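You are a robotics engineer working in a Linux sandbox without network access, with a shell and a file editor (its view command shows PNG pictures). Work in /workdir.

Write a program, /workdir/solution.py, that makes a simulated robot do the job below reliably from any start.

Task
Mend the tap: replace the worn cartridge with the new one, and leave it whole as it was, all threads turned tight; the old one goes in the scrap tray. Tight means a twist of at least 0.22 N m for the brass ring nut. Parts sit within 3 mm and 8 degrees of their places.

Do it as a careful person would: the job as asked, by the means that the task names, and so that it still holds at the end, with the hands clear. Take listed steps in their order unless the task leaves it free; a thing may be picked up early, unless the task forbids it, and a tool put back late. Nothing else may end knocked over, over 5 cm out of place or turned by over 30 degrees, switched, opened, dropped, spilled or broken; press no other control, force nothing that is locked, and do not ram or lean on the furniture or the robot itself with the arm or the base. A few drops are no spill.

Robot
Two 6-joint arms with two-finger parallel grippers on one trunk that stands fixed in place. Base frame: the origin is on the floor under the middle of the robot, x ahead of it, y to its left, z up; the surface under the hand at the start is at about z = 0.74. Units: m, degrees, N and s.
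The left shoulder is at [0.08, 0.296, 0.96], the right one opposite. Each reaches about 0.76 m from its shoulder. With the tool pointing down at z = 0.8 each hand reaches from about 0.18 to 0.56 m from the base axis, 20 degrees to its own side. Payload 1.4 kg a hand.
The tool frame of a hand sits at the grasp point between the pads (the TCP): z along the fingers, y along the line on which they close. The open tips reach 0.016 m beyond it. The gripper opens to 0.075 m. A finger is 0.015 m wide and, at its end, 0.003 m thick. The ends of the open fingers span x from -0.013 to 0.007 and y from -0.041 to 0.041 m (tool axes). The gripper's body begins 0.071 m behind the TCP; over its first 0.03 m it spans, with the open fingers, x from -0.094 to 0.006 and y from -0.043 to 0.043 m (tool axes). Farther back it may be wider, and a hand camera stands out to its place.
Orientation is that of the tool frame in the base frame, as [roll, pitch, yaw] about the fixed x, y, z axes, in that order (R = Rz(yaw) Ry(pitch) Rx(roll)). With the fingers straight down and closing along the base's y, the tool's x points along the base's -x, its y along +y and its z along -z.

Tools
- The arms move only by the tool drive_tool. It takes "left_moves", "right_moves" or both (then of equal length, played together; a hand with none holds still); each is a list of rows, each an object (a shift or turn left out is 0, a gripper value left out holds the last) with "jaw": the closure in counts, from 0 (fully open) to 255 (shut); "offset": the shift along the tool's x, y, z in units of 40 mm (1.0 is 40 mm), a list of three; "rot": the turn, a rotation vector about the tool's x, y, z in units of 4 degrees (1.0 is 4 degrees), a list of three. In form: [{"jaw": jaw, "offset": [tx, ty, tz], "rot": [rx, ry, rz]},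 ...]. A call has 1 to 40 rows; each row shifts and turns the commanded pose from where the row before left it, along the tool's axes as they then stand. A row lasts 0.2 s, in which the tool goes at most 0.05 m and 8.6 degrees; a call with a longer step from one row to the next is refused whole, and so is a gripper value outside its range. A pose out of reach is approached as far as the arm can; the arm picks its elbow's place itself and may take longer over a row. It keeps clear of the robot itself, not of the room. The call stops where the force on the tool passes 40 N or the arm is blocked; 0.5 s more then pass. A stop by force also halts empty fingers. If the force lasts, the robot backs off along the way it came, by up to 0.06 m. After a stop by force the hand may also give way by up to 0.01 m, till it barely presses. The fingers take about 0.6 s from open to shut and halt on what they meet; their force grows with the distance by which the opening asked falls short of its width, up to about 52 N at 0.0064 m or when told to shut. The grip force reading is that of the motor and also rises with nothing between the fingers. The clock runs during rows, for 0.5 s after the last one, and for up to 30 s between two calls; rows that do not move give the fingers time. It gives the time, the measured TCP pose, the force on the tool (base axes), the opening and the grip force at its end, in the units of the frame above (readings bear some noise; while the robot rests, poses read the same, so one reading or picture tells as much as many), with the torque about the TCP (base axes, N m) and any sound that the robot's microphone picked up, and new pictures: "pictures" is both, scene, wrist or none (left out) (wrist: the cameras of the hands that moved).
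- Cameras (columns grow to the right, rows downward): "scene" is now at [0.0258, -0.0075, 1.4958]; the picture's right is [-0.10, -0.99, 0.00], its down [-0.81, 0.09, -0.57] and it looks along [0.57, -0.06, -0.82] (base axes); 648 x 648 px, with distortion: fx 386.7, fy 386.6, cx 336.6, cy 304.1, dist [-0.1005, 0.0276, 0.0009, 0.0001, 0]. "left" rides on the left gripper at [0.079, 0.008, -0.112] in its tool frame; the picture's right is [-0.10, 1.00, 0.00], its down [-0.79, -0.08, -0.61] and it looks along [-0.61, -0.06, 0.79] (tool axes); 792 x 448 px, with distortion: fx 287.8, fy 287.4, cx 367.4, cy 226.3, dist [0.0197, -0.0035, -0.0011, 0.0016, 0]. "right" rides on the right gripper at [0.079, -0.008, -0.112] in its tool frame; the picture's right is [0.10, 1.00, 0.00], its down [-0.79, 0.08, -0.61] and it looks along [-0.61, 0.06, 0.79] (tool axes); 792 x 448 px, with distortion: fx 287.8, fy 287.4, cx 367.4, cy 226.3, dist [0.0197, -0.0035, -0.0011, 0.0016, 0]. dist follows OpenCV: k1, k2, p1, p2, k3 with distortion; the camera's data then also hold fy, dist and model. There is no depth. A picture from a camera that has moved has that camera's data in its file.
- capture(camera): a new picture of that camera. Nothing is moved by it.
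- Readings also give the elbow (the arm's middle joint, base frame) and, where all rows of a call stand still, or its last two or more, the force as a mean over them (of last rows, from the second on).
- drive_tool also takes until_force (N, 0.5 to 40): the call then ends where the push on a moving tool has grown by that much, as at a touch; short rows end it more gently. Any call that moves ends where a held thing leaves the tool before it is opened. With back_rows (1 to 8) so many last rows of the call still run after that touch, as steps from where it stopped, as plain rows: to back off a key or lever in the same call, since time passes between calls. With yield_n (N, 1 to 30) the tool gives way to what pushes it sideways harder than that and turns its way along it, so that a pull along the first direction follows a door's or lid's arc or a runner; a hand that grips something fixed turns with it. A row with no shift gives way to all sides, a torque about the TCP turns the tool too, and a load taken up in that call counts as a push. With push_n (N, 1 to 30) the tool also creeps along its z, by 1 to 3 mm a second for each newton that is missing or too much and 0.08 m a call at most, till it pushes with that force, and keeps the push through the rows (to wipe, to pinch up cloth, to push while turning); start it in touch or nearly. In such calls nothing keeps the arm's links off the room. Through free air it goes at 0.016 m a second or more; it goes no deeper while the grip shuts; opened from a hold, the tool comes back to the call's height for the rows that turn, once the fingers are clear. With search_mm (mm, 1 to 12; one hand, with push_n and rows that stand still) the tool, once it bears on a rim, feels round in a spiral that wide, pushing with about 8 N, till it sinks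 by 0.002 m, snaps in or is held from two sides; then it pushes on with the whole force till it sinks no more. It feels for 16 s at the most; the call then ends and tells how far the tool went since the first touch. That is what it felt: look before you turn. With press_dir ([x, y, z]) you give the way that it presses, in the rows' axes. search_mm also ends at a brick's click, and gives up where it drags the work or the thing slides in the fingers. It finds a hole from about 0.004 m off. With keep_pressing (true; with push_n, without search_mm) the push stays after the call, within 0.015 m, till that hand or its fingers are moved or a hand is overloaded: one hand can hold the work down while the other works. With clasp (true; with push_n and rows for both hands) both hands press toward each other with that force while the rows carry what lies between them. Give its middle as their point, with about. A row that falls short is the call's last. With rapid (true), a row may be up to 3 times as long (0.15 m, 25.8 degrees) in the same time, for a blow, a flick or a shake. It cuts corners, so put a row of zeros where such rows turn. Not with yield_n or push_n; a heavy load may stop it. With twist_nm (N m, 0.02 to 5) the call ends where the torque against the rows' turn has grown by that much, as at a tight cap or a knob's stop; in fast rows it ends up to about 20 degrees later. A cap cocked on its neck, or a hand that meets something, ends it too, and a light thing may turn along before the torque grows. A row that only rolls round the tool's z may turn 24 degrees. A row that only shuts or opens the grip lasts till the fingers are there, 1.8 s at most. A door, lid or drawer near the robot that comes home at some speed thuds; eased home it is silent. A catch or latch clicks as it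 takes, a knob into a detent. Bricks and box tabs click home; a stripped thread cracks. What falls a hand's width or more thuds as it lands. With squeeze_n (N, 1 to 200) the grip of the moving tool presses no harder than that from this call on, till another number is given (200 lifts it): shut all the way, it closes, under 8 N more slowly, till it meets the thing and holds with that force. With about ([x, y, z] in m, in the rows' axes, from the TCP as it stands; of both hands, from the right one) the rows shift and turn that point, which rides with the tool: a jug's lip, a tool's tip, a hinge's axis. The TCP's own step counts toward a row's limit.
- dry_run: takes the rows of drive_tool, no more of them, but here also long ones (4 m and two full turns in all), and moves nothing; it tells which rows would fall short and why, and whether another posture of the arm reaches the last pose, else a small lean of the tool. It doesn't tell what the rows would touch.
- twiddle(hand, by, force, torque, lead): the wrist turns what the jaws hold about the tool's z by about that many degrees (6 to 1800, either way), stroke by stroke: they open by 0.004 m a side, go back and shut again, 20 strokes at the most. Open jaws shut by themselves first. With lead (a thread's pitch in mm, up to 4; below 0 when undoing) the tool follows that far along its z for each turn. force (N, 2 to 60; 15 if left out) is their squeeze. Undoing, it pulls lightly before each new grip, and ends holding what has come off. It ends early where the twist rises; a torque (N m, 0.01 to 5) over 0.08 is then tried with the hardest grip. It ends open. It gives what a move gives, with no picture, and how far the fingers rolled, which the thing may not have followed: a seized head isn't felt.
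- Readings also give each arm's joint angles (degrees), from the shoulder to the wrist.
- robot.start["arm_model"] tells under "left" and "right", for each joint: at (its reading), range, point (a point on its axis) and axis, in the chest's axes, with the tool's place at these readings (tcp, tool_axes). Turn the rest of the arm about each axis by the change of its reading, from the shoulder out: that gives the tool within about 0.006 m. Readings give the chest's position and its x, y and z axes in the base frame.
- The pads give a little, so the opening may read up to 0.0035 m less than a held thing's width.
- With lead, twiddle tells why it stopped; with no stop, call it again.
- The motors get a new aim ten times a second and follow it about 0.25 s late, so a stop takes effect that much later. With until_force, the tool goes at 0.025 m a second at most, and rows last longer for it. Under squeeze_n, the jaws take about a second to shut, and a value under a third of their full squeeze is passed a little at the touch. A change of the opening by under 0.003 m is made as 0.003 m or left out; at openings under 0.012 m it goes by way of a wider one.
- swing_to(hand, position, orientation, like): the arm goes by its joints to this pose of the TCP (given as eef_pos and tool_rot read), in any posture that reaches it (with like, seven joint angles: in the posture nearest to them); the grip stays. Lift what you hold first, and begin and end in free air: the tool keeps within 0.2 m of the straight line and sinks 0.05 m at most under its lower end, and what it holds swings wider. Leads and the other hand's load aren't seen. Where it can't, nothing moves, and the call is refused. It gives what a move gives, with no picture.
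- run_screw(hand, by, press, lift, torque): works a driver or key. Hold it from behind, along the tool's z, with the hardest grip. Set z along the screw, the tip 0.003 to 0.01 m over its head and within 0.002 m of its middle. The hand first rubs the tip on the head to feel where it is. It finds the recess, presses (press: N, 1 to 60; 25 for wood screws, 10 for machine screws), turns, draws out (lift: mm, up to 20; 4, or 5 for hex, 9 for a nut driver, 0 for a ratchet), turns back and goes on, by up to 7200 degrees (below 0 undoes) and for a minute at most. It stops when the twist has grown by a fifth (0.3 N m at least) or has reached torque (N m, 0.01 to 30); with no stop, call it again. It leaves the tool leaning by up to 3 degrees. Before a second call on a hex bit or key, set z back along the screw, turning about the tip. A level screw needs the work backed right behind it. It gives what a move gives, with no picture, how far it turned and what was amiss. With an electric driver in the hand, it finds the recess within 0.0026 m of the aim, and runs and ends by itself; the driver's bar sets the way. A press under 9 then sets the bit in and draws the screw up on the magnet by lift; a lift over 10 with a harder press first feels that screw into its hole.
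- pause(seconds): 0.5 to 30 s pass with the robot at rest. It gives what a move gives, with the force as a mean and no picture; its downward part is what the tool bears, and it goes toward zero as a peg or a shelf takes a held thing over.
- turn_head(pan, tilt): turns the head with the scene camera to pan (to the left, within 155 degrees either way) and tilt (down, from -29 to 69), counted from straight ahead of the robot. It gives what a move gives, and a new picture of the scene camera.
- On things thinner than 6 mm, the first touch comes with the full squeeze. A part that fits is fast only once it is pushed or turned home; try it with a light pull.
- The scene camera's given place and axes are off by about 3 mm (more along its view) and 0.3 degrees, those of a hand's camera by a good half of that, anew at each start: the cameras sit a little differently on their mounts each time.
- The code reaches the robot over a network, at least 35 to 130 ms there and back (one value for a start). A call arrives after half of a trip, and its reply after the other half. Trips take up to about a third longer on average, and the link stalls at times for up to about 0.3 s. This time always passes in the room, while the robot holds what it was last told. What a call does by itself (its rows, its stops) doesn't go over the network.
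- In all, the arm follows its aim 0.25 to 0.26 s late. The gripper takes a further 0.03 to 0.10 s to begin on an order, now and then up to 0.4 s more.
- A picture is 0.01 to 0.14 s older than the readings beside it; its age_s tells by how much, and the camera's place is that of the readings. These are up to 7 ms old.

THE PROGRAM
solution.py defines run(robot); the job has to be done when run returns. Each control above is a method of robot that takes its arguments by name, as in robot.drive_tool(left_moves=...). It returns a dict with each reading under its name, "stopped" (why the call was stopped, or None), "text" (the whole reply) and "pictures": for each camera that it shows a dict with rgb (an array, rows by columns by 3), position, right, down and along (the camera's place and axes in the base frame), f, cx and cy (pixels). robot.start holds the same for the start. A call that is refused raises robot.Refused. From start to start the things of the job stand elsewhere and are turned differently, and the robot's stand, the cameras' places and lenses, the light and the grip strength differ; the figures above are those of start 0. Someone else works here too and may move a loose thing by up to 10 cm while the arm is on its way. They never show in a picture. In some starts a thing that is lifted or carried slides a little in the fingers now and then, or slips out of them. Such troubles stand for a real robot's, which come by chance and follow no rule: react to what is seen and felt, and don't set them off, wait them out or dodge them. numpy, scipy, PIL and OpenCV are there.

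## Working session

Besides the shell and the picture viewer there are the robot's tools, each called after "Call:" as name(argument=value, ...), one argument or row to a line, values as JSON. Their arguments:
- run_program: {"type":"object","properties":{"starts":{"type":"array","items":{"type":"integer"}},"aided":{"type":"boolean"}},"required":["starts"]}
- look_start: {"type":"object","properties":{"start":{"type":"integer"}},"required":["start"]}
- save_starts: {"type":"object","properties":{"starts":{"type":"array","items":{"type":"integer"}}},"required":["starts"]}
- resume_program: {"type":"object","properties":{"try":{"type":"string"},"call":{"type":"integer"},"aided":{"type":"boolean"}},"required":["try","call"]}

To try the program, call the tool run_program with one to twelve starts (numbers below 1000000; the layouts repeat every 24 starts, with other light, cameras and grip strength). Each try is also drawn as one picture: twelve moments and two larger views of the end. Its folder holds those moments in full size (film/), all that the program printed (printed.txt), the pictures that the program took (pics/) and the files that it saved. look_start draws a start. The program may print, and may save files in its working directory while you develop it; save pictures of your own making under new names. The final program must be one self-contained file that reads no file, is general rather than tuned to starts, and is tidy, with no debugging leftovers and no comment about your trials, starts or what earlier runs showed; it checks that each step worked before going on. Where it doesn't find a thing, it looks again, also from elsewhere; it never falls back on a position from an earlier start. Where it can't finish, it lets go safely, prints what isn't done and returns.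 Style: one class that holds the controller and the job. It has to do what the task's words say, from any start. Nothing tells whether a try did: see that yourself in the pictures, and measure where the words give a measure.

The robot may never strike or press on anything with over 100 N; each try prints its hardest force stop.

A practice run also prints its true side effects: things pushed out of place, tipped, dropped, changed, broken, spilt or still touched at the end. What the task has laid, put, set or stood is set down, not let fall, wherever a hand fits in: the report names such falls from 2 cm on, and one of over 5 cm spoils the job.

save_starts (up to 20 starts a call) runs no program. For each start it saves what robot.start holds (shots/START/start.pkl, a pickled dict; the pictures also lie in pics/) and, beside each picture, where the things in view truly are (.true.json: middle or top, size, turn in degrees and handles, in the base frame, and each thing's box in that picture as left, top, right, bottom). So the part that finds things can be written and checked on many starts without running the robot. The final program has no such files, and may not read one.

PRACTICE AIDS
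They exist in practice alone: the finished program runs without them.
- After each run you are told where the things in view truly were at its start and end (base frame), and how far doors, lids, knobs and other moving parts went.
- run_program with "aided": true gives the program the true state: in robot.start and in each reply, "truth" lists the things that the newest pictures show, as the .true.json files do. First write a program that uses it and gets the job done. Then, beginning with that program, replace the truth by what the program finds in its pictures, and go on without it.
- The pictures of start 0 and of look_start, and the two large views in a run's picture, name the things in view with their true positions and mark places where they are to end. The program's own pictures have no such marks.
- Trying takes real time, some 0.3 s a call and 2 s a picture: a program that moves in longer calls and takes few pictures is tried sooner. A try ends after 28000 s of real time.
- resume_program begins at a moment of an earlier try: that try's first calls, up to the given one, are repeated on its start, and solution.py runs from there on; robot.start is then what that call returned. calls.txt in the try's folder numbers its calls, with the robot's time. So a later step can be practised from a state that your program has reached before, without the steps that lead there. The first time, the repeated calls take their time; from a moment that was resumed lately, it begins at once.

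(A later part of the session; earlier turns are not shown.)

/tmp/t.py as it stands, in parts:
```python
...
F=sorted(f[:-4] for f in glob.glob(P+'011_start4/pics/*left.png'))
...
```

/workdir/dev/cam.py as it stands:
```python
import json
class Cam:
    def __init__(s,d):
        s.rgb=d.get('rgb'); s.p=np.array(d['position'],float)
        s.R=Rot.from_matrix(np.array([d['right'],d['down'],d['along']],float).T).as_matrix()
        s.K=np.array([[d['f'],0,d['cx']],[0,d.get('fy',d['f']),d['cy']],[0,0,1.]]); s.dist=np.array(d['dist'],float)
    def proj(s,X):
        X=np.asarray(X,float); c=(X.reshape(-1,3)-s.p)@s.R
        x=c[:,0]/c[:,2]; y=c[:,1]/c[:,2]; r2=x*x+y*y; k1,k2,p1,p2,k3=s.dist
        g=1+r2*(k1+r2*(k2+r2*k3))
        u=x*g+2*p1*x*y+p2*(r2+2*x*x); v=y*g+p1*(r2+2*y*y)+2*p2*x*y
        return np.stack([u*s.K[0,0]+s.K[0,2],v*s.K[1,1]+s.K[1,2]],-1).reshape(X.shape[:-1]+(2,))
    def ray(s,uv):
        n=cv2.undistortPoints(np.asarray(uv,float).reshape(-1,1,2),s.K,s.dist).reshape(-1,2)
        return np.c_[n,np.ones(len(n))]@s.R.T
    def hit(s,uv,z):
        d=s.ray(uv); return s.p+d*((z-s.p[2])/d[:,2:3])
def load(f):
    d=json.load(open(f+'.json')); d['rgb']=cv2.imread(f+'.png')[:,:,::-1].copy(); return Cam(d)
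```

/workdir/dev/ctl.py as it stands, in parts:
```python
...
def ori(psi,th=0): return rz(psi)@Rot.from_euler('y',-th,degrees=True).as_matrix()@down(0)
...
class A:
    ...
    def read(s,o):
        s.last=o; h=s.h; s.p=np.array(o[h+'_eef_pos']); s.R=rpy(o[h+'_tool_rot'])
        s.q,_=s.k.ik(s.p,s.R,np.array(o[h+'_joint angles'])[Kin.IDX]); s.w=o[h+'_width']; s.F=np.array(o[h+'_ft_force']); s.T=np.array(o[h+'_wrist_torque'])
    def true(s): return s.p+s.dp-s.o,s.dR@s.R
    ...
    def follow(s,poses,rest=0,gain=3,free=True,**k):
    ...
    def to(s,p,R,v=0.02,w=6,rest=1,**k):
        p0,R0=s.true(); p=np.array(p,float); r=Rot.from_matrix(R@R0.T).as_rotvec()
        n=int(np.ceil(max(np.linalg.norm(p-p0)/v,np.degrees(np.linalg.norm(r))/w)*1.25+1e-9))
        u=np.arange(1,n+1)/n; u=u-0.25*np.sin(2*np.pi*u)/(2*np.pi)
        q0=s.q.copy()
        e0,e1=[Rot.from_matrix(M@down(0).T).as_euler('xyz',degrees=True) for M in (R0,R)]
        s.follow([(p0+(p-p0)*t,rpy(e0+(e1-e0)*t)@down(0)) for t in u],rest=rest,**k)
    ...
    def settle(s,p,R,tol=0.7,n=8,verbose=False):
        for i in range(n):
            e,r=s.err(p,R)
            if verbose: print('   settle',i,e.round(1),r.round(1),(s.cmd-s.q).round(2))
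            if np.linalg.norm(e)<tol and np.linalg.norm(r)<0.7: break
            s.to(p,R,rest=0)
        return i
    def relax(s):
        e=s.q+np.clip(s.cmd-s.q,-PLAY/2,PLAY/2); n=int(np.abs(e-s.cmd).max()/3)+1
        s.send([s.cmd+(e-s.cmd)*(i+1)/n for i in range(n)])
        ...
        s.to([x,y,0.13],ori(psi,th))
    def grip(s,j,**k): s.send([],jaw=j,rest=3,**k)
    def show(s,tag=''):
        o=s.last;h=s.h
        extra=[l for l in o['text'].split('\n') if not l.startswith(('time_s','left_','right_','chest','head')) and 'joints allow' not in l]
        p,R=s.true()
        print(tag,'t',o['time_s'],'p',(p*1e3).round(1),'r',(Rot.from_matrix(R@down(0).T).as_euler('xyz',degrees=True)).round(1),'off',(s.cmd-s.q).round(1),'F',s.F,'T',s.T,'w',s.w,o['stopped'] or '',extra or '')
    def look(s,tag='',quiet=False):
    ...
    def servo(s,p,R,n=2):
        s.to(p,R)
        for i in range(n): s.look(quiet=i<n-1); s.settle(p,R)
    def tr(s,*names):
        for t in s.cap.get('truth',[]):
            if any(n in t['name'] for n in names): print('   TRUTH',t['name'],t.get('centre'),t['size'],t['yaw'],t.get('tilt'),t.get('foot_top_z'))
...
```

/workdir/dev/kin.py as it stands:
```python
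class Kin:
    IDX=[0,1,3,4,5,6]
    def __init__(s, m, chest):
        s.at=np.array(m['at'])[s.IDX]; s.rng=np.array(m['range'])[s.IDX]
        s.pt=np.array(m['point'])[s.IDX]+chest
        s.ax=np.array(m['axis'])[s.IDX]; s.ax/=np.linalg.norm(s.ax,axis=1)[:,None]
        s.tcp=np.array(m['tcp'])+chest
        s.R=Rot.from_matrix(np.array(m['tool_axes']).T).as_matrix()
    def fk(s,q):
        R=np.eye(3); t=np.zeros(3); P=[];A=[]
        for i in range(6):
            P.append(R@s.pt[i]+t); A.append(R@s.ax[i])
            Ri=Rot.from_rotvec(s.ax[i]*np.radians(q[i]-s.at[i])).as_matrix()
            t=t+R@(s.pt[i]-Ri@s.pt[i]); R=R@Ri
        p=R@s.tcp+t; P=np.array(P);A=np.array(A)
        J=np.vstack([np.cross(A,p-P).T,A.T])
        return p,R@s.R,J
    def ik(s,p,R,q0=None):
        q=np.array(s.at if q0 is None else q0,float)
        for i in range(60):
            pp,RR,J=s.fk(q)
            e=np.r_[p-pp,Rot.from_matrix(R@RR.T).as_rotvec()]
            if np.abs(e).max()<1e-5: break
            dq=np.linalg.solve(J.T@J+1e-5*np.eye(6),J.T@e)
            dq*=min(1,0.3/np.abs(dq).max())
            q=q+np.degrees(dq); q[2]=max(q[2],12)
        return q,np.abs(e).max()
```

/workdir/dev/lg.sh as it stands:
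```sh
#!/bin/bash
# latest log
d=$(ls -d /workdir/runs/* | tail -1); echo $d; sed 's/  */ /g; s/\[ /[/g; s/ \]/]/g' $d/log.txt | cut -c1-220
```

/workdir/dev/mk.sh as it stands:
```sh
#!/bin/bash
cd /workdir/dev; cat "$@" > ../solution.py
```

Call:
resume_program(
  try="011_start4",
  call=356,
  aided=true,
)

```text
start 4: the program ran to its end; ended at 676 s after 253 calls; force stops 0; side effects: mt worn is still touched; picture: runs/012_start4/film.png
truly, at the start (base frame, m): new cartridge middle [0.472, -0.116, 0.773], turned 128.0 degrees; chrome dome middle [0.49, 0.3, 0.832], turned -90.0 degrees; tap lever middle [0.49, 0.268, 0.871], turned -90.0 degrees; scrap tray top [0.455, 0.033, 0.744], turned -86.0 degrees; 60 mm tile wedge middle [0.305, -0.31, 0.746], turned -99.0 degrees; scrap tray middle [0.455, 0.033, 0.755], turned -86.0 degrees
truly, at the end (base frame, m): new cartridge middle [0.472, -0.116, 0.773], turned 128.0 degrees; brass ring nut middle [0.35, 0.223, 0.753], turned 15.0 degrees; chrome dome middle [0.326, 0.296, 0.757], turned -89.0 degrees; tap lever middle [0.373, 0.406, 0.757], turned -39.0 degrees; worn cartridge middle [0.483, 0.301, 0.876], turned -89.0 degrees; scrap tray top [0.455, 0.033, 0.744], turned -86.0 degrees; 60 mm tile wedge middle [0.305, -0.31, 0.746], turned -99.0 degrees; scrap tray middle [0.455, 0.033, 0.755], turned -86.0 degrees; leaflet middle [0.776, 0.103, 0.873], turned -101.0 degrees
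solution.py:135: RuntimeWarning: invalid value encountered in scalar divide
  C.obs=dict(e=e,n=n,w=w,BX=BX,BU=BU,x=x,cov=cov,rms=np.sqrt(np.sum((r*w)**2)/np.sum(w**2)),sc=sc,r=r,br=(C.proj(BX)-BU))
```

```bash
cd /workdir; dev/lg.sh
```

```text
/workdir/runs/012_start4
 look true [-33.4 -266.3 68.2] [-3.1 -9.3 -28.] corr [0. 0. 0.] [0. 0. 0.] n 0 0 rms nan
 TRUTH new cartridge [0.472, -0.116, 0.773] [0.035, 0.037, 0.066] 128.0 0 [0.74, 0.806]
 TRUTH brass ring nut [0.35, 0.223, 0.753] [0.047, 0.047, 0.027] 15.0 0 [0.74, 0.767]
 TRUTH chrome dome [0.326, 0.296, 0.757] [0.054, 0.054, 0.034] -89.0 0 [0.74, 0.774]
 TRUTH tap lever [0.373, 0.406, 0.757] [0.107, 0.042, 0.033] -39.0 0 [0.74, 0.773]
 TRUTH worn cartridge [0.454, 0.029, 0.794] [0.035, 0.037, 0.066] -120.0 12 [0.757, 0.83]
 TRUTH scrap tray None [0.116, 0.086] -86.0 None None
 TRUTH scrap tray [0.455, 0.033, 0.755] [0.13, 0.1, 0.03] -86.0 0 [0.74, 0.77]
 TRUTH 60 mm tile wedge [0.305, -0.31, 0.746] [0.06, 0.014, 0.011] -99.0 0 [0.74, 0.751]
 TRUTH leaflet [0.776, 0.103, 0.873] [0.42, 0.193, 0.265] -101.0 0 [0.74, 1.005]
 t 420.5 p [-28.6 -0.4 175.1] r [-0.8 -1.1 -0.1] off [-0.2 1. -0.3 0.4 0.5 -0.3] F [-7.7 -0.5 -2.6] T [-0.04 -0.02 0.05] w 0.0335 
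 t 422.7 p [-0.6 20. 150.9] r [-0.3 0.1 -29.8] off [0.3 0.8 -0.1 -0.2 0.5 -0.4] F [-4.1 1.1 -0.7] T [-0.03 0. 0.01] w 0.0335 
 t 425.4 p [-19. 131. 102.7] r [0.5 0. -74.9] off [-0.3 -0.7 0.3 -0.3 0.5 -0.4] F [4.1 0.6 -0.6] T [0. 0.04 0.07] w 0.0335 
 look true [-1. 109.9 46.2] [2.6 0.9 -81.] corr [0. 0. 0.] [0. 0. 0.] n 19 0 rms 0.19
 t 437.0 p [-0.1 109.5 49.9] r [0.2 0. -80.1] off [-0.1 -0.7 0.1 0.1 0. -0.4] F [1.8 1.1 -1.5] T [0.02 0.01 0.01] w 0.0335 
 look true [1.6 122.8 47.8] [5. -4.7 -78.9] corr [0. 0. 0.] [0. 0. 0.] n 22 0 rms 0.13
 t 444.9 p [5.4 113.4 27.5] r [1.2 0.6 -80.1] off [-0.2 0.5 0.3 0.4 -0.5 0.3] F [-5.9 -0.7 29.5] T [0.14 0.15 -0.11] w 0.0341 
STOP t 446.0 p [7.9 114.8 34.9] r [1.7 1.2 -80.3] off [0. 0. 0. 0. 0. 0.] F [0.9 -0.7 3.] T [-0.07 -0.08 -0.04] w 0.0341 stopped in row 2 (left hand): the arm was blocked (hand on something outside); the commanded pose i
touch t 446.0 p [7.9 114.8 34.9] r [1.7 1.2 -80.3] off [0. 0. 0. 0. 0. 0.] F [0.9 -0.7 3.] T [-0.07 -0.08 -0.04] w 0.0341 stopped in row 2 (left hand): the arm was blocked (hand on something outside); the commanded pose 
touch t 447.2 p [12.1 113.1 34.3] r [2.7 0.3 -80.3] off [0. 2.6 1.4 -0.5 -0.8 0.7] F [1.6 0.1 11.5] T [-0.32 0.02 -0.28] w 0.0341 ['stops so far: 1']
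touch t 448.4 p [13.9 112.5 33.6] r [3.1 0.1 -80.6] off [0.1 4.6 2.4 -0.5 -0.9 1.3] F [0.4 1.4 18.8] T [-0.88 0.09 -0.33] w 0.0341 ['stops so far: 1']
touch t 449.5 p [13. 112.5 32.9] r [3. 0. -80.6] off [0.1 7.1 3.3 -0.8 -1. 2.] F [-2.6 1.4 25.9] T [-1.12 0.27 -0.29] w 0.0341 ['stops so far: 1']
touch t 450.7 p [8.8 111.3 26.6] r [1.7 0.1 -80.8] off [0.2 9. 4.4 -2.2 -1.1 2.8] F [-5.8 0.8 33.8] T [-1.47 0.11 -0.47] w 0.0341 ['stops so far: 1']
STOP t 451.3 p [13.7 113.5 34.8] r [2.7 0.5 -81.1] off [0. 0. 0. 0. 0. 0.] F [2.8 -0.7 3.5] T [-0.02 -0.01 0.02] w 0.0344 stopped in row 1 (left hand): the arm was blocked (hand on something outside); the commanded pose 
touch t 451.3 p [13.7 113.5 34.8] r [2.7 0.5 -81.1] off [0. 0. 0. 0. 0. 0.] F [2.8 -0.7 3.5] T [-0.02 -0.01 0.02] w 0.0344 stopped in row 1 (left hand): the arm was blocked (hand on something outside); the commanded pose
 look true [14. 114.1 34.2] [5.7 1.4 -81.9] corr [0. 0. 0.] [0. 0. 0.] n 19 0 rms 0.13
 look true [2.2 0. 143.7] [1.7 -2.8 -0.7] corr [1.6 0.1 -5.2] [1.7 -2.8 -1.] n 100 4 rms 0.12
 look true [2.5 -0.4 103.3] [0.2 -0.8 -0.2] corr [2.4 -1.6 -4.3] [1.9 -3.2 -1.4] n 101 4 rms 0.11
pre t 480.1 p [1. -0.6 100.4] r [-0.2 -0.3 0.1] off [0.1 1. -0.3 0.4 0.5 -0.5] F [1.5 -0.9 14.9] T [-0.06 -0.18 0.07] w 0.0335 ['stops so far: 2']
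grip t 481.3 p [1. -0.6 100.3] r [-0.2 -0.3 0.1] off [0.1 1. -0.4 0.5 0.5 -0.5] F [0.5 -1. 14.4] T [-0.05 -0.17 0.03] w 0.0335 ['stops so far: 2']
 look true [2.4 -0.4 100.3] [-0.6 -0.6 0.3] corr [3.8 -1.4 -4.3] [1.4 -3.5 -1.1] n 100 4 rms 0.1
 TRUTH worn cartridge [0.487, 0.301, 0.839] [0.035, 0.037, 0.066] -89.0 4 [0.804, 0.873]
pull t 482.7 p [2.8 -0.4 101.] r [-0.6 -0.6 0.3] off [-0. -1.6 -0.4 1.4 -0.2 0.] F [-1.4 0.6 7.] T [-0.06 -0.13 0.03] w 0.0335 ['stops so far: 2']
pull t 484.1 p [2.9 0.1 101.7] r [-0.7 -0.6 0.5] off [0.1 -2.9 -1.2 3.1 -0.3 0.] F [-5.7 0.2 0.2] T [-0.04 -0.17 0.] w 0.0335 ['stops so far: 2']
pull t 485.4 p [3.1 -0.5 102.1] r [-0.7 -0.3 0.4] off [-0.1 -4.9 -1.2 4.1 -0.6 0.2] F [-5.5 -1.3 -4.] T [-0.12 -0.1 -0.02] w 0.0335 ['stops so far: 2']
pull t 486.8 p [3.1 -1. 104.1] r [-0.7 -0.2 0.4] off [-0.1 -5.9 -2.2 6. -0.8 0.1] F [-7. -0.2 -9.8] T [-0.04 -0.11 0.] w 0.0335 ['stops so far: 2']
pull t 488.2 p [-25.2 -2.1 131.3] r [-0.6 6.6 0.6] off [-0.1 -6.7 -0.4 -2.2 -1. 0.2] F [0.8 0.2 -2.1] T [-0.01 -0.1 -0.05] w 0.0335 ['stops so far: 2']
 look true [-3.6 0.5 125.5] [-0.1 2.6 -0.3] corr [1.5 -0. -6.7] [1.8 -2.8 -1.1] n 99 3 rms 0.11
 TRUTH worn cartridge [0.48, 0.302, 0.864] [0.035, 0.037, 0.066] -90.0 2 [0.831, 0.898]
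--- 0 0 0
 look true [1. -0.1 126.7] [-0.2 -0.1 0.4] corr [1.4 -1.6 -5.7] [1.9 -2.8 -1.4] n 102 4 rms 0.1
hover t 500.5 p [1.7 -1.6 126.9] r [-0.6 -0.5 0.2] off [0.1 -0.7 0.3 0.3 0.2 0.1] F [11. 0.5 0.1] T [0.01 -0.01 0.] w 0.0335 ['stops so far: 2']
 TRUTH worn cartridge [0.485, 0.301, 0.865] [0.035, 0.037, 0.066] -89.0 4 [0.831, 0.9]
down t 503.2 p [2.9 0.3 107.5] r [-0.6 -0.8 0.5] off [-0.2 1. 0.5 -0.6 0.1 -0.3] F [2. 0.1 3.5] T [0.05 0.01 -0.01] w 0.0335 ['stops so far: 2']
push t 504.6 p [3.1 -0.1 107.3] r [-0.6 -0.8 0.4] off [-0.1 1.4 0.8 -1.5 0.2 -0.] F [-4. -0.3 3.8] T [-0.02 -0.05 0.02] w 0.0335 ['stops so far: 2']
push t 505.9 p [3. -0.8 104.2] r [-0.5 -0.8 0.3] off [-0.1 2.9 0.9 -2.4 0.3 -0.1] F [-5. 0.4 7.5] T [-0.05 0. -0.02] w 0.0335 ['stops so far: 2']
push t 507.3 p [2.9 0.1 98.8] r [-0.5 -0.7 0.3] off [0.1 5. 1.9 -4.5 0.7 -0.1] F [1.5 -0.8 15.7] T [0.03 0.06 -0.01] w 0.0335 ['stops so far: 2']
 look true [2.8 0.7 100.6] [-0.8 -0.9 0.5] corr [1.3 -1. -3.9] [1.6 -2.9 -1.2] n 101 4 rms 0.1
 TRUTH worn cartridge [0.487, 0.301, 0.839] [0.035, 0.037, 0.066] -89.0 4 [0.804, 0.874]
pulled at 15
--- 1 0 0
 look true [6.1 0.6 125.3] [-0.4 -1. 0.4] corr [1.5 0.2 -5.5] [1.7 -2.8 -1.] n 100 4 rms 0.1
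hover t 521.9 p [1.4 0.3 126.3] r [-0.7 -0.3 0.1] off [-0.1 -0.6 -0.3 0.3 -0.3 -0.1] F [-0.4 0.4 -3.] T [0.04 -0.05 0.03] w 0.0335 ['stops so far: 2']
 TRUTH worn cartridge [0.49, 0.302, 0.864] [0.035, 0.037, 0.066] -89.0 4 [0.829, 0.899]
down t 524.5 p [5.6 -0.6 117.7] r [-0.6 -1.5 0.3] off [0.2 1.7 1.8 -1.8 -0.2 0.3] F [0.3 0.7 4.7] T [0.04 -0.12 0.] w 0.0335 ['stops so far: 2']
push t 525.8 p [5.8 -0. 118.1] r [-0.6 -1.5 0.3] off [0.1 1.4 0.9 -1.6 0.2 0.] F [-0.5 -0.3 2.4] T [0. -0.02 0.06] w 0.0335 ['stops so far: 2']
push t 527.2 p [5.7 -0. 117.6] r [-0.5 -1.5 0.4] off [-0. 3. 1.3 -2.7 0.3 -0.2] F [1.9 1.2 8.5] T [0.06 -0.09 0.03] w 0.0335 ['stops so far: 2']
push t 528.5 p [5.3 0.9 116.5] r [-0.4 -1.3 0.4] off [0.1 5.2 2.7 -5.2 0.6 -0.1] F [-3.6 -1.3 14.9] T [0.15 -0.26 0.03] w 0.0335 ['stops so far: 2']
 look true [4.9 -0.3 118.2] [-0.4 -1.5 0.2] corr [1.1 -1. -3.8] [1.6 -3. -1.2] n 99 4 rms 0.1
 TRUTH worn cartridge [0.489, 0.3, 0.857] [0.035, 0.037, 0.066] -89.0 6 [0.822, 0.892]
pulled at 0
--- 0 1 0
 look true [6.3 0.2 128.1] [-0.4 -1.4 0.] corr [1.8 -2.2 -5.3] [1.8 -2.8 -1.4] n 99 4 rms 0.11
hover t 535.2 p [2.2 0.5 126.5] r [-0.7 -0.4 0.2] off [0.2 -0.9 0.3 -0.4 -0.2 -0.] F [1. 0.3 -0.4] T [0.05 -0.02 0.03] w 0.0335 ['stops so far: 2']
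 TRUTH worn cartridge [0.49, 0.301, 0.867] [0.035, 0.037, 0.066] -90.0 7 [0.831, 0.902]
down t 537.8 p [2.2 -1.5 110.7] r [-0.8 -1.2 0.4] off [0. 1.1 -0.3 -0.3 0.4 0.2] F [2.1 0.4 1.1] T [-0.05 0.06 -0.05] w 0.0335 ['stops so far: 2']
push t 539.1 p [2.4 -1. 108.5] r [-0.8 -1.3 0.5] off [0.1 1.5 0.2 -0.9 0.2 -0.1] F [3. 1. 3.9] T [-0.01 0.01 0.02] w 0.0335 ['stops so far: 2']
push t 540.5 p [2.3 -1. 104.1] r [-0.8 -1.4 0.3] off [-0. 2.9 0.5 -1.8 0.5 -0.] F [1.7 0.4 7.6] T [0.05 -0.04 -0.02] w 0.0335 ['stops so far: 2']
push t 541.8 p [2. -1. 102.2] r [-0.8 -1.4 0.3] off [0. 5.3 2.1 -4.7 0.8 -0.2] F [4.4 -0.2 17.2] T [0.08 0.06 0.01] w 0.0335 ['stops so far: 2']
 look true [1.8 0.5 103.8] [-1. -1.6 0.6] corr [1.6 -0.7 -3.7] [1.6 -3. -1.1] n 100 4 rms 0.1
 TRUTH worn cartridge [0.486, 0.301, 0.842] [0.035, 0.037, 0.066] -89.0 7 [0.807, 0.878]
pulled at 15
--- -2 0 0
 look true [1.4 -0.1 123.6] [-0.3 -0.8 0.2] corr [1.1 -0.1 -5.7] [1.7 -2.7 -1.1] n 102 4 rms 0.09
hover t 556.4 p [-1.6 -0.2 126.4] r [-0.6 0. 0.4] off [-0. -1. -0.2 0.1 -0. 0.2] F [-5.2 0.4 -2.5] T [0.02 -0.02 -0.04] w 0.0335 ['stops so far: 2']
 TRUTH worn cartridge [0.486, 0.301, 0.862] [0.035, 0.037, 0.066] -89.0 6 [0.827, 0.898]
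down t 559.0 p [2. -0.3 109.] r [-0.6 -1.4 0.2] off [0.1 0.5 0.1 -0.1 -0. 0.2] F [0.6 0.8 0.9] T [-0.02 0.05 0.] w 0.0335 ['stops so far: 2']
push t 560.4 p [1.6 -0.3 108.] r [-0.6 -1.4 0.3] off [0. 1.6 0.3 -1.1 0.2 -0.1] F [6. -0.4 6.7] T [0.02 0.03 0.01] w 0.0335 ['stops so far: 2']
push t 561.7 p [1.6 -0.1 104.2] r [-0.5 -1.5 0.3] off [-0. 2.9 0.6 -1.9 0.3 -0.1] F [1.6 -0.1 8.2] T [-0.03 0.02 0.] w 0.0335 ['stops so far: 2']
push t 563.0 p [1.4 0.3 98.6] r [-0.4 -1.6 0.3] off [0. 5.2 1.4 -3.8 0.6 -0.2] F [-0.9 -0.3 16.8] T [0.03 0. -0.01] w 0.0335 ['stops so far: 2']
 look true [1.9 -0.5 100.8] [-0.5 -1.8 0.3] corr [1.6 -0.9 -3.5] [1.6 -2.9 -1.1] n 100 4 rms 0.11
 TRUTH worn cartridge [0.486, 0.3, 0.84] [0.035, 0.037, 0.066] -89.0 7 [0.804, 0.875]
pulled at 15
--- 0 -2 0
 look true [6.2 -1.3 128.3] [-0.5 -1.4 0.4] corr [1.4 0.4 -5.1] [1.7 -2.9 -1.] n 96 4 rms 0.09
hover t 577.9 p [1.7 -1.7 125.5] r [-0.8 -0.5 0.2] off [-0.2 0.4 -0.3 0.1 -0.2 -0.1] F [7.6 -0.1 0.6] T [0.05 0.04 0.04] w 0.0335 ['stops so far: 2']
 TRUTH worn cartridge [0.49, 0.299, 0.867] [0.035, 0.037, 0.066] -89.0 7 [0.832, 0.902]
down t 580.5 p [4.2 -2.4 118.9] r [-0.7 -1.4 0.3] off [0.2 1.7 2. -2.2 0.3 0.4] F [8.3 0.7 8.5] T [-0.06 0.03 -0.03] w 0.0335 ['stops so far: 2']
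push t 581.8 p [4.6 -1.9 119.1] r [-0.7 -1.5 0.3] off [0.1 1.5 0.8 -1.4 0.2 0.] F [-4. -0.1 3.] T [-0.04 -0.03 -0.02] w 0.0335 ['stops so far: 2']
push t 583.2 p [4.5 -1.7 118.9] r [-0.6 -1.5 0.3] off [-0. 3. 1.4 -2.8 0.3 -0.1] F [-1.7 0.1 8.6] T [-0.1 0.01 0.02] w 0.0335 ['stops so far: 2']
push t 584.5 p [4.4 -1.2 117.7] r [-0.6 -1.5 0.4] off [0.1 5.3 2.3 -4.9 0.7 -0.2] F [6.3 0.7 17.6] T [-0.19 0.05 0.] w 0.0335 ['stops so far: 2']
 look true [4.3 -3.2 119.1] [-0.6 -1.6 0.1] corr [1.3 -1.6 -3.7] [1.6 -3. -1.3] n 99 4 rms 0.1
 TRUTH worn cartridge [0.489, 0.297, 0.858] [0.035, 0.037, 0.066] -89.0 7 [0.823, 0.893]
pulled at 0
--- 3 0 0
 look true [6.6 -0.1 126.2] [-0.6 -1.3 0.5] corr [1.3 -0.8 -5.3] [1.7 -2.9 -1.2] n 97 4 rms 0.11
hover t 593.5 p [4.8 -0.1 126.4] r [-0.7 -0.6 0.4] off [-0. -0.5 0.2 -0.3 -0.4 -0.1] F [5.9 -0.4 0.6] T [0.03 0.05 -0.05] w 0.0335 ['stops so far: 2']
 TRUTH worn cartridge [0.491, 0.301, 0.865] [0.035, 0.037, 0.066] -89.0 7 [0.83, 0.9]
down t 596.1 p [4.6 -0.8 117.4] r [-0.6 -1. 0.2] off [0.1 1.9 1.1 -1.9 -0.2 -0.3] F [5.9 0.5 7.6] T [0.07 -0.13 -0.02] w 0.0335 ['stops so far: 2']
push t 597.4 p [4.7 -0.3 117.6] r [-0.6 -1. 0.3] off [0. 1.5 0.8 -1.6 0.1 -0.1] F [1.8 -0.1 4.3] T [0.04 -0.08 -0.03] w 0.0335 ['stops so far: 2']
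push t 598.8 p [4.7 -0.1 117.] r [-0.6 -1. 0.3] off [0. 2.9 1.3 -2.9 0.4 -0.1] F [3.2 -0.4 10.7] T [0.07 -0.14 -0.01] w 0.0335 ['stops so far: 2']
push t 600.1 p [1.2 0.1 102.2] r [-0.5 0.4 0.5] off [0. 4.1 1.2 -4.1 0.6 -0.3] F [0.7 -1. 13.1] T [-0.02 0.18 -0.01] w 0.0335 ['stops so far: 2']
 look true [1.2 -0.6 102.9] [-0.6 0.4 0.4] corr [1.3 -1.5 -4.6] [1.6 -2.9 -1.2] n 99 4 rms 0.1
 TRUTH worn cartridge [0.485, 0.3, 0.843] [0.035, 0.037, 0.066] -89.0 9 [0.807, 0.879]
pulled at 15
--- 0 3 0
 look true [6. 1.5 127.9] [-0.4 -1.3 0.2] corr [1.4 -2.1 -5.3] [1.7 -2.9 -1.3] n 97 4 rms 0.09
hover t 614.2 p [2.3 2.6 126.1] r [-0.8 -0.4 0.3] off [-0.1 0.8 -0.2 0.3 -0.3 -0.1] F [2.1 -0.7 0.9] T [0.03 0.02 0.03] w 0.0335 ['stops so far: 2']
 TRUTH worn cartridge [0.49, 0.302, 0.868] [0.035, 0.037, 0.066] -89.0 11 [0.832, 0.904]
down t 616.8 p [3.9 2.2 117.9] r [-0.7 -1. 0.3] off [-0. 1.3 2.5 -2.6 0.2 0.] F [4.6 -0.1 7.3] T [0.13 -0.04 -0.04] w 0.0335 ['stops so far: 2']
push t 618.2 p [4.2 2.1 118.] r [-0.6 -1.1 0.5] off [-0. 1.5 0.7 -1.4 0.1 -0.3] F [-2.9 -0.5 3.3] T [0.04 -0.05 -0.07] w 0.0335 ['stops so far: 2']
push t 619.5 p [4.5 0.8 116.9] r [-0.8 -1.1 0.4] off [-0.1 2.8 1.4 -2.8 0.6 -0.1] F [4.1 0.3 9.4] T [0.08 0.05 0.] w 0.0335 ['stops so far: 2']
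push t 620.9 p [1.5 -0.8 101.] r [-0.8 0.4 0.6] off [-0.2 3.8 1.5 -4.2 0.8 -0.5] F [2.3 0.3 13.4] T [0.03 0. -0.03] w 0.0335 ['stops so far: 2']
 look true [1.2 -0.9 101.9] [-0.9 0.4 0.6] corr [1.1 -2.2 -4.4] [1.6 -2.9 -1.3] n 98 4 rms 0.09
 TRUTH worn cartridge [0.485, 0.3, 0.843] [0.035, 0.037, 0.066] -89.0 9 [0.807, 0.878]
pulled at 15
--- 0 0 6
 look true [6.5 1.2 126.7] [-0.2 -1.2 6.2] corr [1.2 -1.9 -5.3] [1.8 -2.9 -1.4] n 103 4 rms 0.11
hover t 635.9 p [1.8 -1.2 126.1] r [-0.6 -0.4 6.1] off [-0. 0.9 0.1 0.3 -0.2 0.] F [-4.5 0.3 -0.9] T [-0.01 -0.04 0.02] w 0.0335 ['stops so far: 2']
 TRUTH worn cartridge [0.491, 0.301, 0.867] [0.035, 0.037, 0.066] -83.0 10 [0.831, 0.903]
down t 638.4 p [3.1 -0.2 114.5] r [-0.8 -0.7 6.4] off [-0.2 1.2 2. -2.1 -0. 0.2] F [6.2 0.2 6.1] T [-0.02 -0.12 -0.02] w 0.0335 ['stops so far: 2']
push t 639.8 p [3.1 -1. 114.4] r [-0.7 -0.6 6.3] off [-0.1 1.3 1. -1.7 0.2 -0.1] F [-6.4 0.3 2.6] T [0.01 -0.08 0.02] w 0.0335 ['stops so far: 2']
push t 641.1 p [3. -0.6 113.9] r [-0.7 -0.6 6.3] off [0. 3. 1.3 -2.9 0.7 -0.] F [-6.2 -0.3 6.9] T [0.06 -0.16 -0.02] w 0.0335 ['stops so far: 2']
push t 642.5 p [2.8 -0.6 113.1] r [-0.6 -0.5 6.3] off [-0. 5.2 2.6 -5.5 1.1 -0.2] F [-4.8 -0.2 14.4] T [0.11 -0.29 0.03] w 0.0335 ['stops so far: 2']
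 look true [2.8 -0.4 114.4] [-0.7 -0.6 6.5] corr [1.2 -1.7 -4.] [1.6 -2.9 -1.2] n 102 4 rms 0.1
 TRUTH worn cartridge [0.487, 0.3, 0.855] [0.035, 0.037, 0.066] -83.0 10 [0.819, 0.891]
pulled at 0
--- 0 0 12
 look true [5.1 -0.2 128.] [-0.4 -1.1 12.2] corr [1. -1.7 -6.] [1.9 -2.7 -1.4] n 98 4 rms 0.1
hover t 651.3 p [2.5 0. 126.4] r [-0.6 -0.7 12.4] off [0.1 -0.5 -0.3 0.4 0.2 -0.] F [0.8 0. -1.5] T [-0.05 0.01 0.02] w 0.0335 ['stops so far: 2']
 TRUTH worn cartridge [0.489, 0.3, 0.869] [0.035, 0.037, 0.066] -77.0 11 [0.833, 0.905]
down t 653.9 p [4.8 -0.7 115.] r [-0.8 -1.5 12.1] off [0.2 1.5 1.4 -1.3 0. -0.2] F [2.8 0.6 4.5] T [0.08 -0.04 0.01] w 0.0335 ['stops so far: 2']
push t 655.2 p [4.8 0.1 114.8] r [-0.7 -1.5 12.2] off [0.1 1.4 0.7 -1.4 0.3 -0.1] F [-4.1 -0.4 2.9] T [0.05 -0.08 0.02] w 0.0335 ['stops so far: 2']
push t 656.6 p [4.6 0.5 114.4] r [-0.6 -1.5 12.3] off [0. 3. 1.3 -2.7 0.8 -0.2] F [-2.7 -0.2 8.5] T [0.1 -0.1 -0.04] w 0.0335 ['stops so far: 2']
push t 658.0 p [4.5 0.7 113.7] r [-0.4 -1.4 12.3] off [-0. 5.2 2.8 -5.1 1.4 -0.2] F [-5.3 -1.4 14.8] T [0.21 -0.22 -0.01] w 0.0335 ['stops so far: 2']
 look true [4.7 0.4 116.] [-0.6 -1.5 12.4] corr [1.2 -2. -3.7] [1.7 -2.9 -1.3] n 98 4 rms 0.1
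 TRUTH worn cartridge [0.489, 0.3, 0.857] [0.035, 0.037, 0.066] -77.0 11 [0.82, 0.893]
pulled at 0
--- 0 0 30
 look true [6.1 0.8 126.4] [-0.7 -1. 30.3] corr [1.7 -1.5 -5.8] [1.9 -2.5 -1.3] n 87 2 rms 0.11
hover t 665.1 p [2.6 -0.9 126.2] r [-0.6 -0.7 30.6] off [-0.1 -0.8 0.2 -0.3 0.1 0.3] F [6.2 1. 0.4] T [-0.06 0.01 -0.01] w 0.0335 ['stops so far: 2']
 TRUTH worn cartridge [0.49, 0.299, 0.867] [0.035, 0.037, 0.066] -59.0 11 [0.831, 0.904]
down t 667.7 p [1.1 -0.7 109.9] r [-0.9 -0.6 30.1] off [-0.2 1.6 0. -0.7 0.3 -0.1] F [1.9 -0.2 3.8] T [0. 0.06 0.03] w 0.0335 ['stops so far: 2']
push t 669.1 p [1. -1.2 109.9] r [-0.8 -0.7 30.] off [-0.1 1.5 0.6 -1.2 0.6 -0.] F [-0.2 -0.8 5.5] T [-0.03 -0.04 0.01] w 0.0335 ['stops so far: 2']
push t 670.4 p [0.8 -1.2 108.] r [-0.8 -0.7 29.9] off [-0. 2.9 1.1 -2.2 1.5 0.] F [5.1 0.4 10.5] T [0. 0.06 0.03] w 0.0335 ['stops so far: 2']
push t 671.8 p [0.4 -0.9 107.4] r [-0.7 -0.8 29.9] off [-0. 5.4 2.3 -4.4 2.6 -0.1] F [2.2 0.7 18.3] T [-0.02 0.13 0.03] w 0.0335 ['stops so far: 2']
 look true [0.2 -0.5 109.2] [-1. -1. 30.1] corr [1.5 -1.1 -4.] [1.8 -2.8 -1.1] n 90 2 rms 0.11
 TRUTH worn cartridge [0.484, 0.298, 0.85] [0.035, 0.037, 0.066] -59.0 10 [0.814, 0.886]
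pulled at 0
```

```bash
cd /workdir/dev; sed -n '305,345p' ../runs/011_start4/calls.txt | tr '\n' ';'; python3 - <<'E'
s=open('ctl.py').read()
s=s.replace("'joints allow' not in l]","'joints allow' not in l and 'stops so far' not in l]")
s=s.replace("    def grip(s,j","""    def sink(s,p,R,z,step=0.002,F=5.5,verbose=False):
        p=np.array(p,float); slow=0
        for i in range(60):
            z0=s.true()[0][2]
            if z0<z+0.0005: return False
            p[2]=max(z0-step,z-0.0005); s.follow([(p,R)],free=False,gain=6)
            if verbose: s.show('  sink')
            if s.F[2]>F and z0-s.true()[0][2]<0.4*step: return True
    def grip(s,j""")
open('ctl.py','w').write(s)
E
cat > e10.py <<'E'
def pos(b,name):
    t=[t for t in b.cap['truth'] if name in t['name'] and 'centre' in t][0]; return np.array(t['centre'])-b.o,t['yaw']
def run(robot):
    b=A(robot,'left',[0.49,0.3,0.74],-90); b.look(); b.tr('nut')
    b.to([-0.03,0,0.17],ori(0)); b.to([0,0.02,0.15],ori(-30)); b.to([-0.02,0.13,0.10],ori(-75))
    b.servo([0,0.10,0.06],ori(-88),1); b.servo([0,0.10,0.03],ori(-88),1)
    b.sink([0,0.10,0],ori(-88),0.0,verbose=True); b.look(); b.relax(); b.to([0,0.1,0.15],ori(-80)); b.to([-0.1,0,0.16],ori(0)); b.look()
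    n,_=pos(b,'nut')
    b.to([n[0],n[1],0.1],ori(30)); b.look(); b.to([n[0],n[1],0.05],ori(30)); b.look(); b.settle([n[0],n[1],0.05],ori(30))
    b.sink([n[0],n[1],0],ori(30),0.017,step=0.005); b.settle([n[0],n[1],0.017],ori(30)); b.look(); b.grip(255); b.show('nut'); b.look(); b.tr('nut')
    b.to([n[0],n[1],0.17],ori(30)); b.look(); b.servo([0,0,0.16],ori(90),1); b.tr('nut')
    b.sink([0,0,0],ori(90),0.125,step=0.005); b.look(); b.tr('nut')
    b.sink([0,0,0],ori(90),0.08,verbose=True); b.look(); b.tr('nut')
    for i in range(8):
        z=b.true()[0][2]
        for a in (60,30,0,-30,-60,-88):
            b.to([0,0,z-0.002],ori(a),w=7,rest=0,free=False); b.show('turn'); z=b.true()[0][2]
            if b.T[2]>0.35: break
        b.look(); b.tr('nut')
        if b.T[2]>0.35: break
        b.relax(); b.grip(0); b.servo([0,0,z],ori(90),1); b.grip(255)
    b.relax(); b.grip(0); b.to([0,0,0.16],ori(0)); b.look(); b.tr('nut','worn')
E
./mk.sh base.py cam.py trk.py kin.py ctl.py e10.py
```

```text
305 367.1 s drive_tool;306 369.9 s drive_tool;307 371.2 s drive_tool;308 371.3 s capture;309 372.5 s drive_tool;310 377.1 s drive_tool;311 377.2 s capture;312 378.0 s drive_tool;313 378.7 s drive_tool;314 379.5 s drive_tool;315 380.2 s drive_tool;316 381.0 s drive_tool;317 381.7 s drive_tool;318 382.5 s drive_tool;319 383.2 s drive_tool;320 384.6 s drive_tool;321 384.6 s capture;322 385.4 s drive_tool;323 386.2 s drive_tool;324 386.9 s drive_tool;325 387.7 s drive_tool;326 388.4 s drive_tool;327 389.2 s drive_tool;328 389.9 s drive_tool;329 390.7 s drive_tool;330 390.7 s capture;331 391.5 s drive_tool;332 392.3 s drive_tool;333 393.1 s drive_tool;334 393.8 s drive_tool;335 394.6 s drive_tool;336 395.3 s drive_tool;337 396.1 s drive_tool;338 396.8 s drive_tool;339 398.4 s drive_tool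;340 398.4 s capture;341 399.8 s drive_tool;342 401.2 s drive_tool;343 401.9 s drive_tool;344 403.6 s drive_tool;345 403.6 s capture;
```

Call:
resume_program(
  try="011_start4",
  call=313,
  aided=true,
)

```text
start 4: the program ran to its end; ended at 656 s after 204 calls; force stops 0; side effects: none; picture: runs/013_start4/film.png
truly, at the start (base frame, m): new cartridge middle [0.472, -0.116, 0.773], turned 128.0 degrees; chrome dome middle [0.49, 0.3, 0.832], turned -90.0 degrees; tap lever middle [0.49, 0.268, 0.871], turned -90.0 degrees; scrap tray top [0.455, 0.033, 0.744], turned -86.0 degrees; 60 mm tile wedge middle [0.305, -0.31, 0.746], turned -99.0 degrees; scrap tray middle [0.455, 0.033, 0.755], turned -86.0 degrees
truly, at the end (base frame, m): new cartridge middle [0.472, -0.116, 0.773], turned 128.0 degrees; brass ring nut middle [0.49, 0.3, 0.83], turned 77.0 degrees; chrome dome middle [0.326, 0.296, 0.757], turned -89.0 degrees; tap lever middle [0.373, 0.406, 0.757], turned -39.0 degrees; worn cartridge middle [0.489, 0.299, 0.838], turned -91.0 degrees; scrap tray top [0.455, 0.033, 0.744], turned -86.0 degrees; 60 mm tile wedge middle [0.305, -0.31, 0.746], turned -99.0 degrees; scrap tray middle [0.455, 0.033, 0.755], turned -86.0 degrees; leaflet middle [0.776, 0.103, 0.873], turned -101.0 degrees
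```

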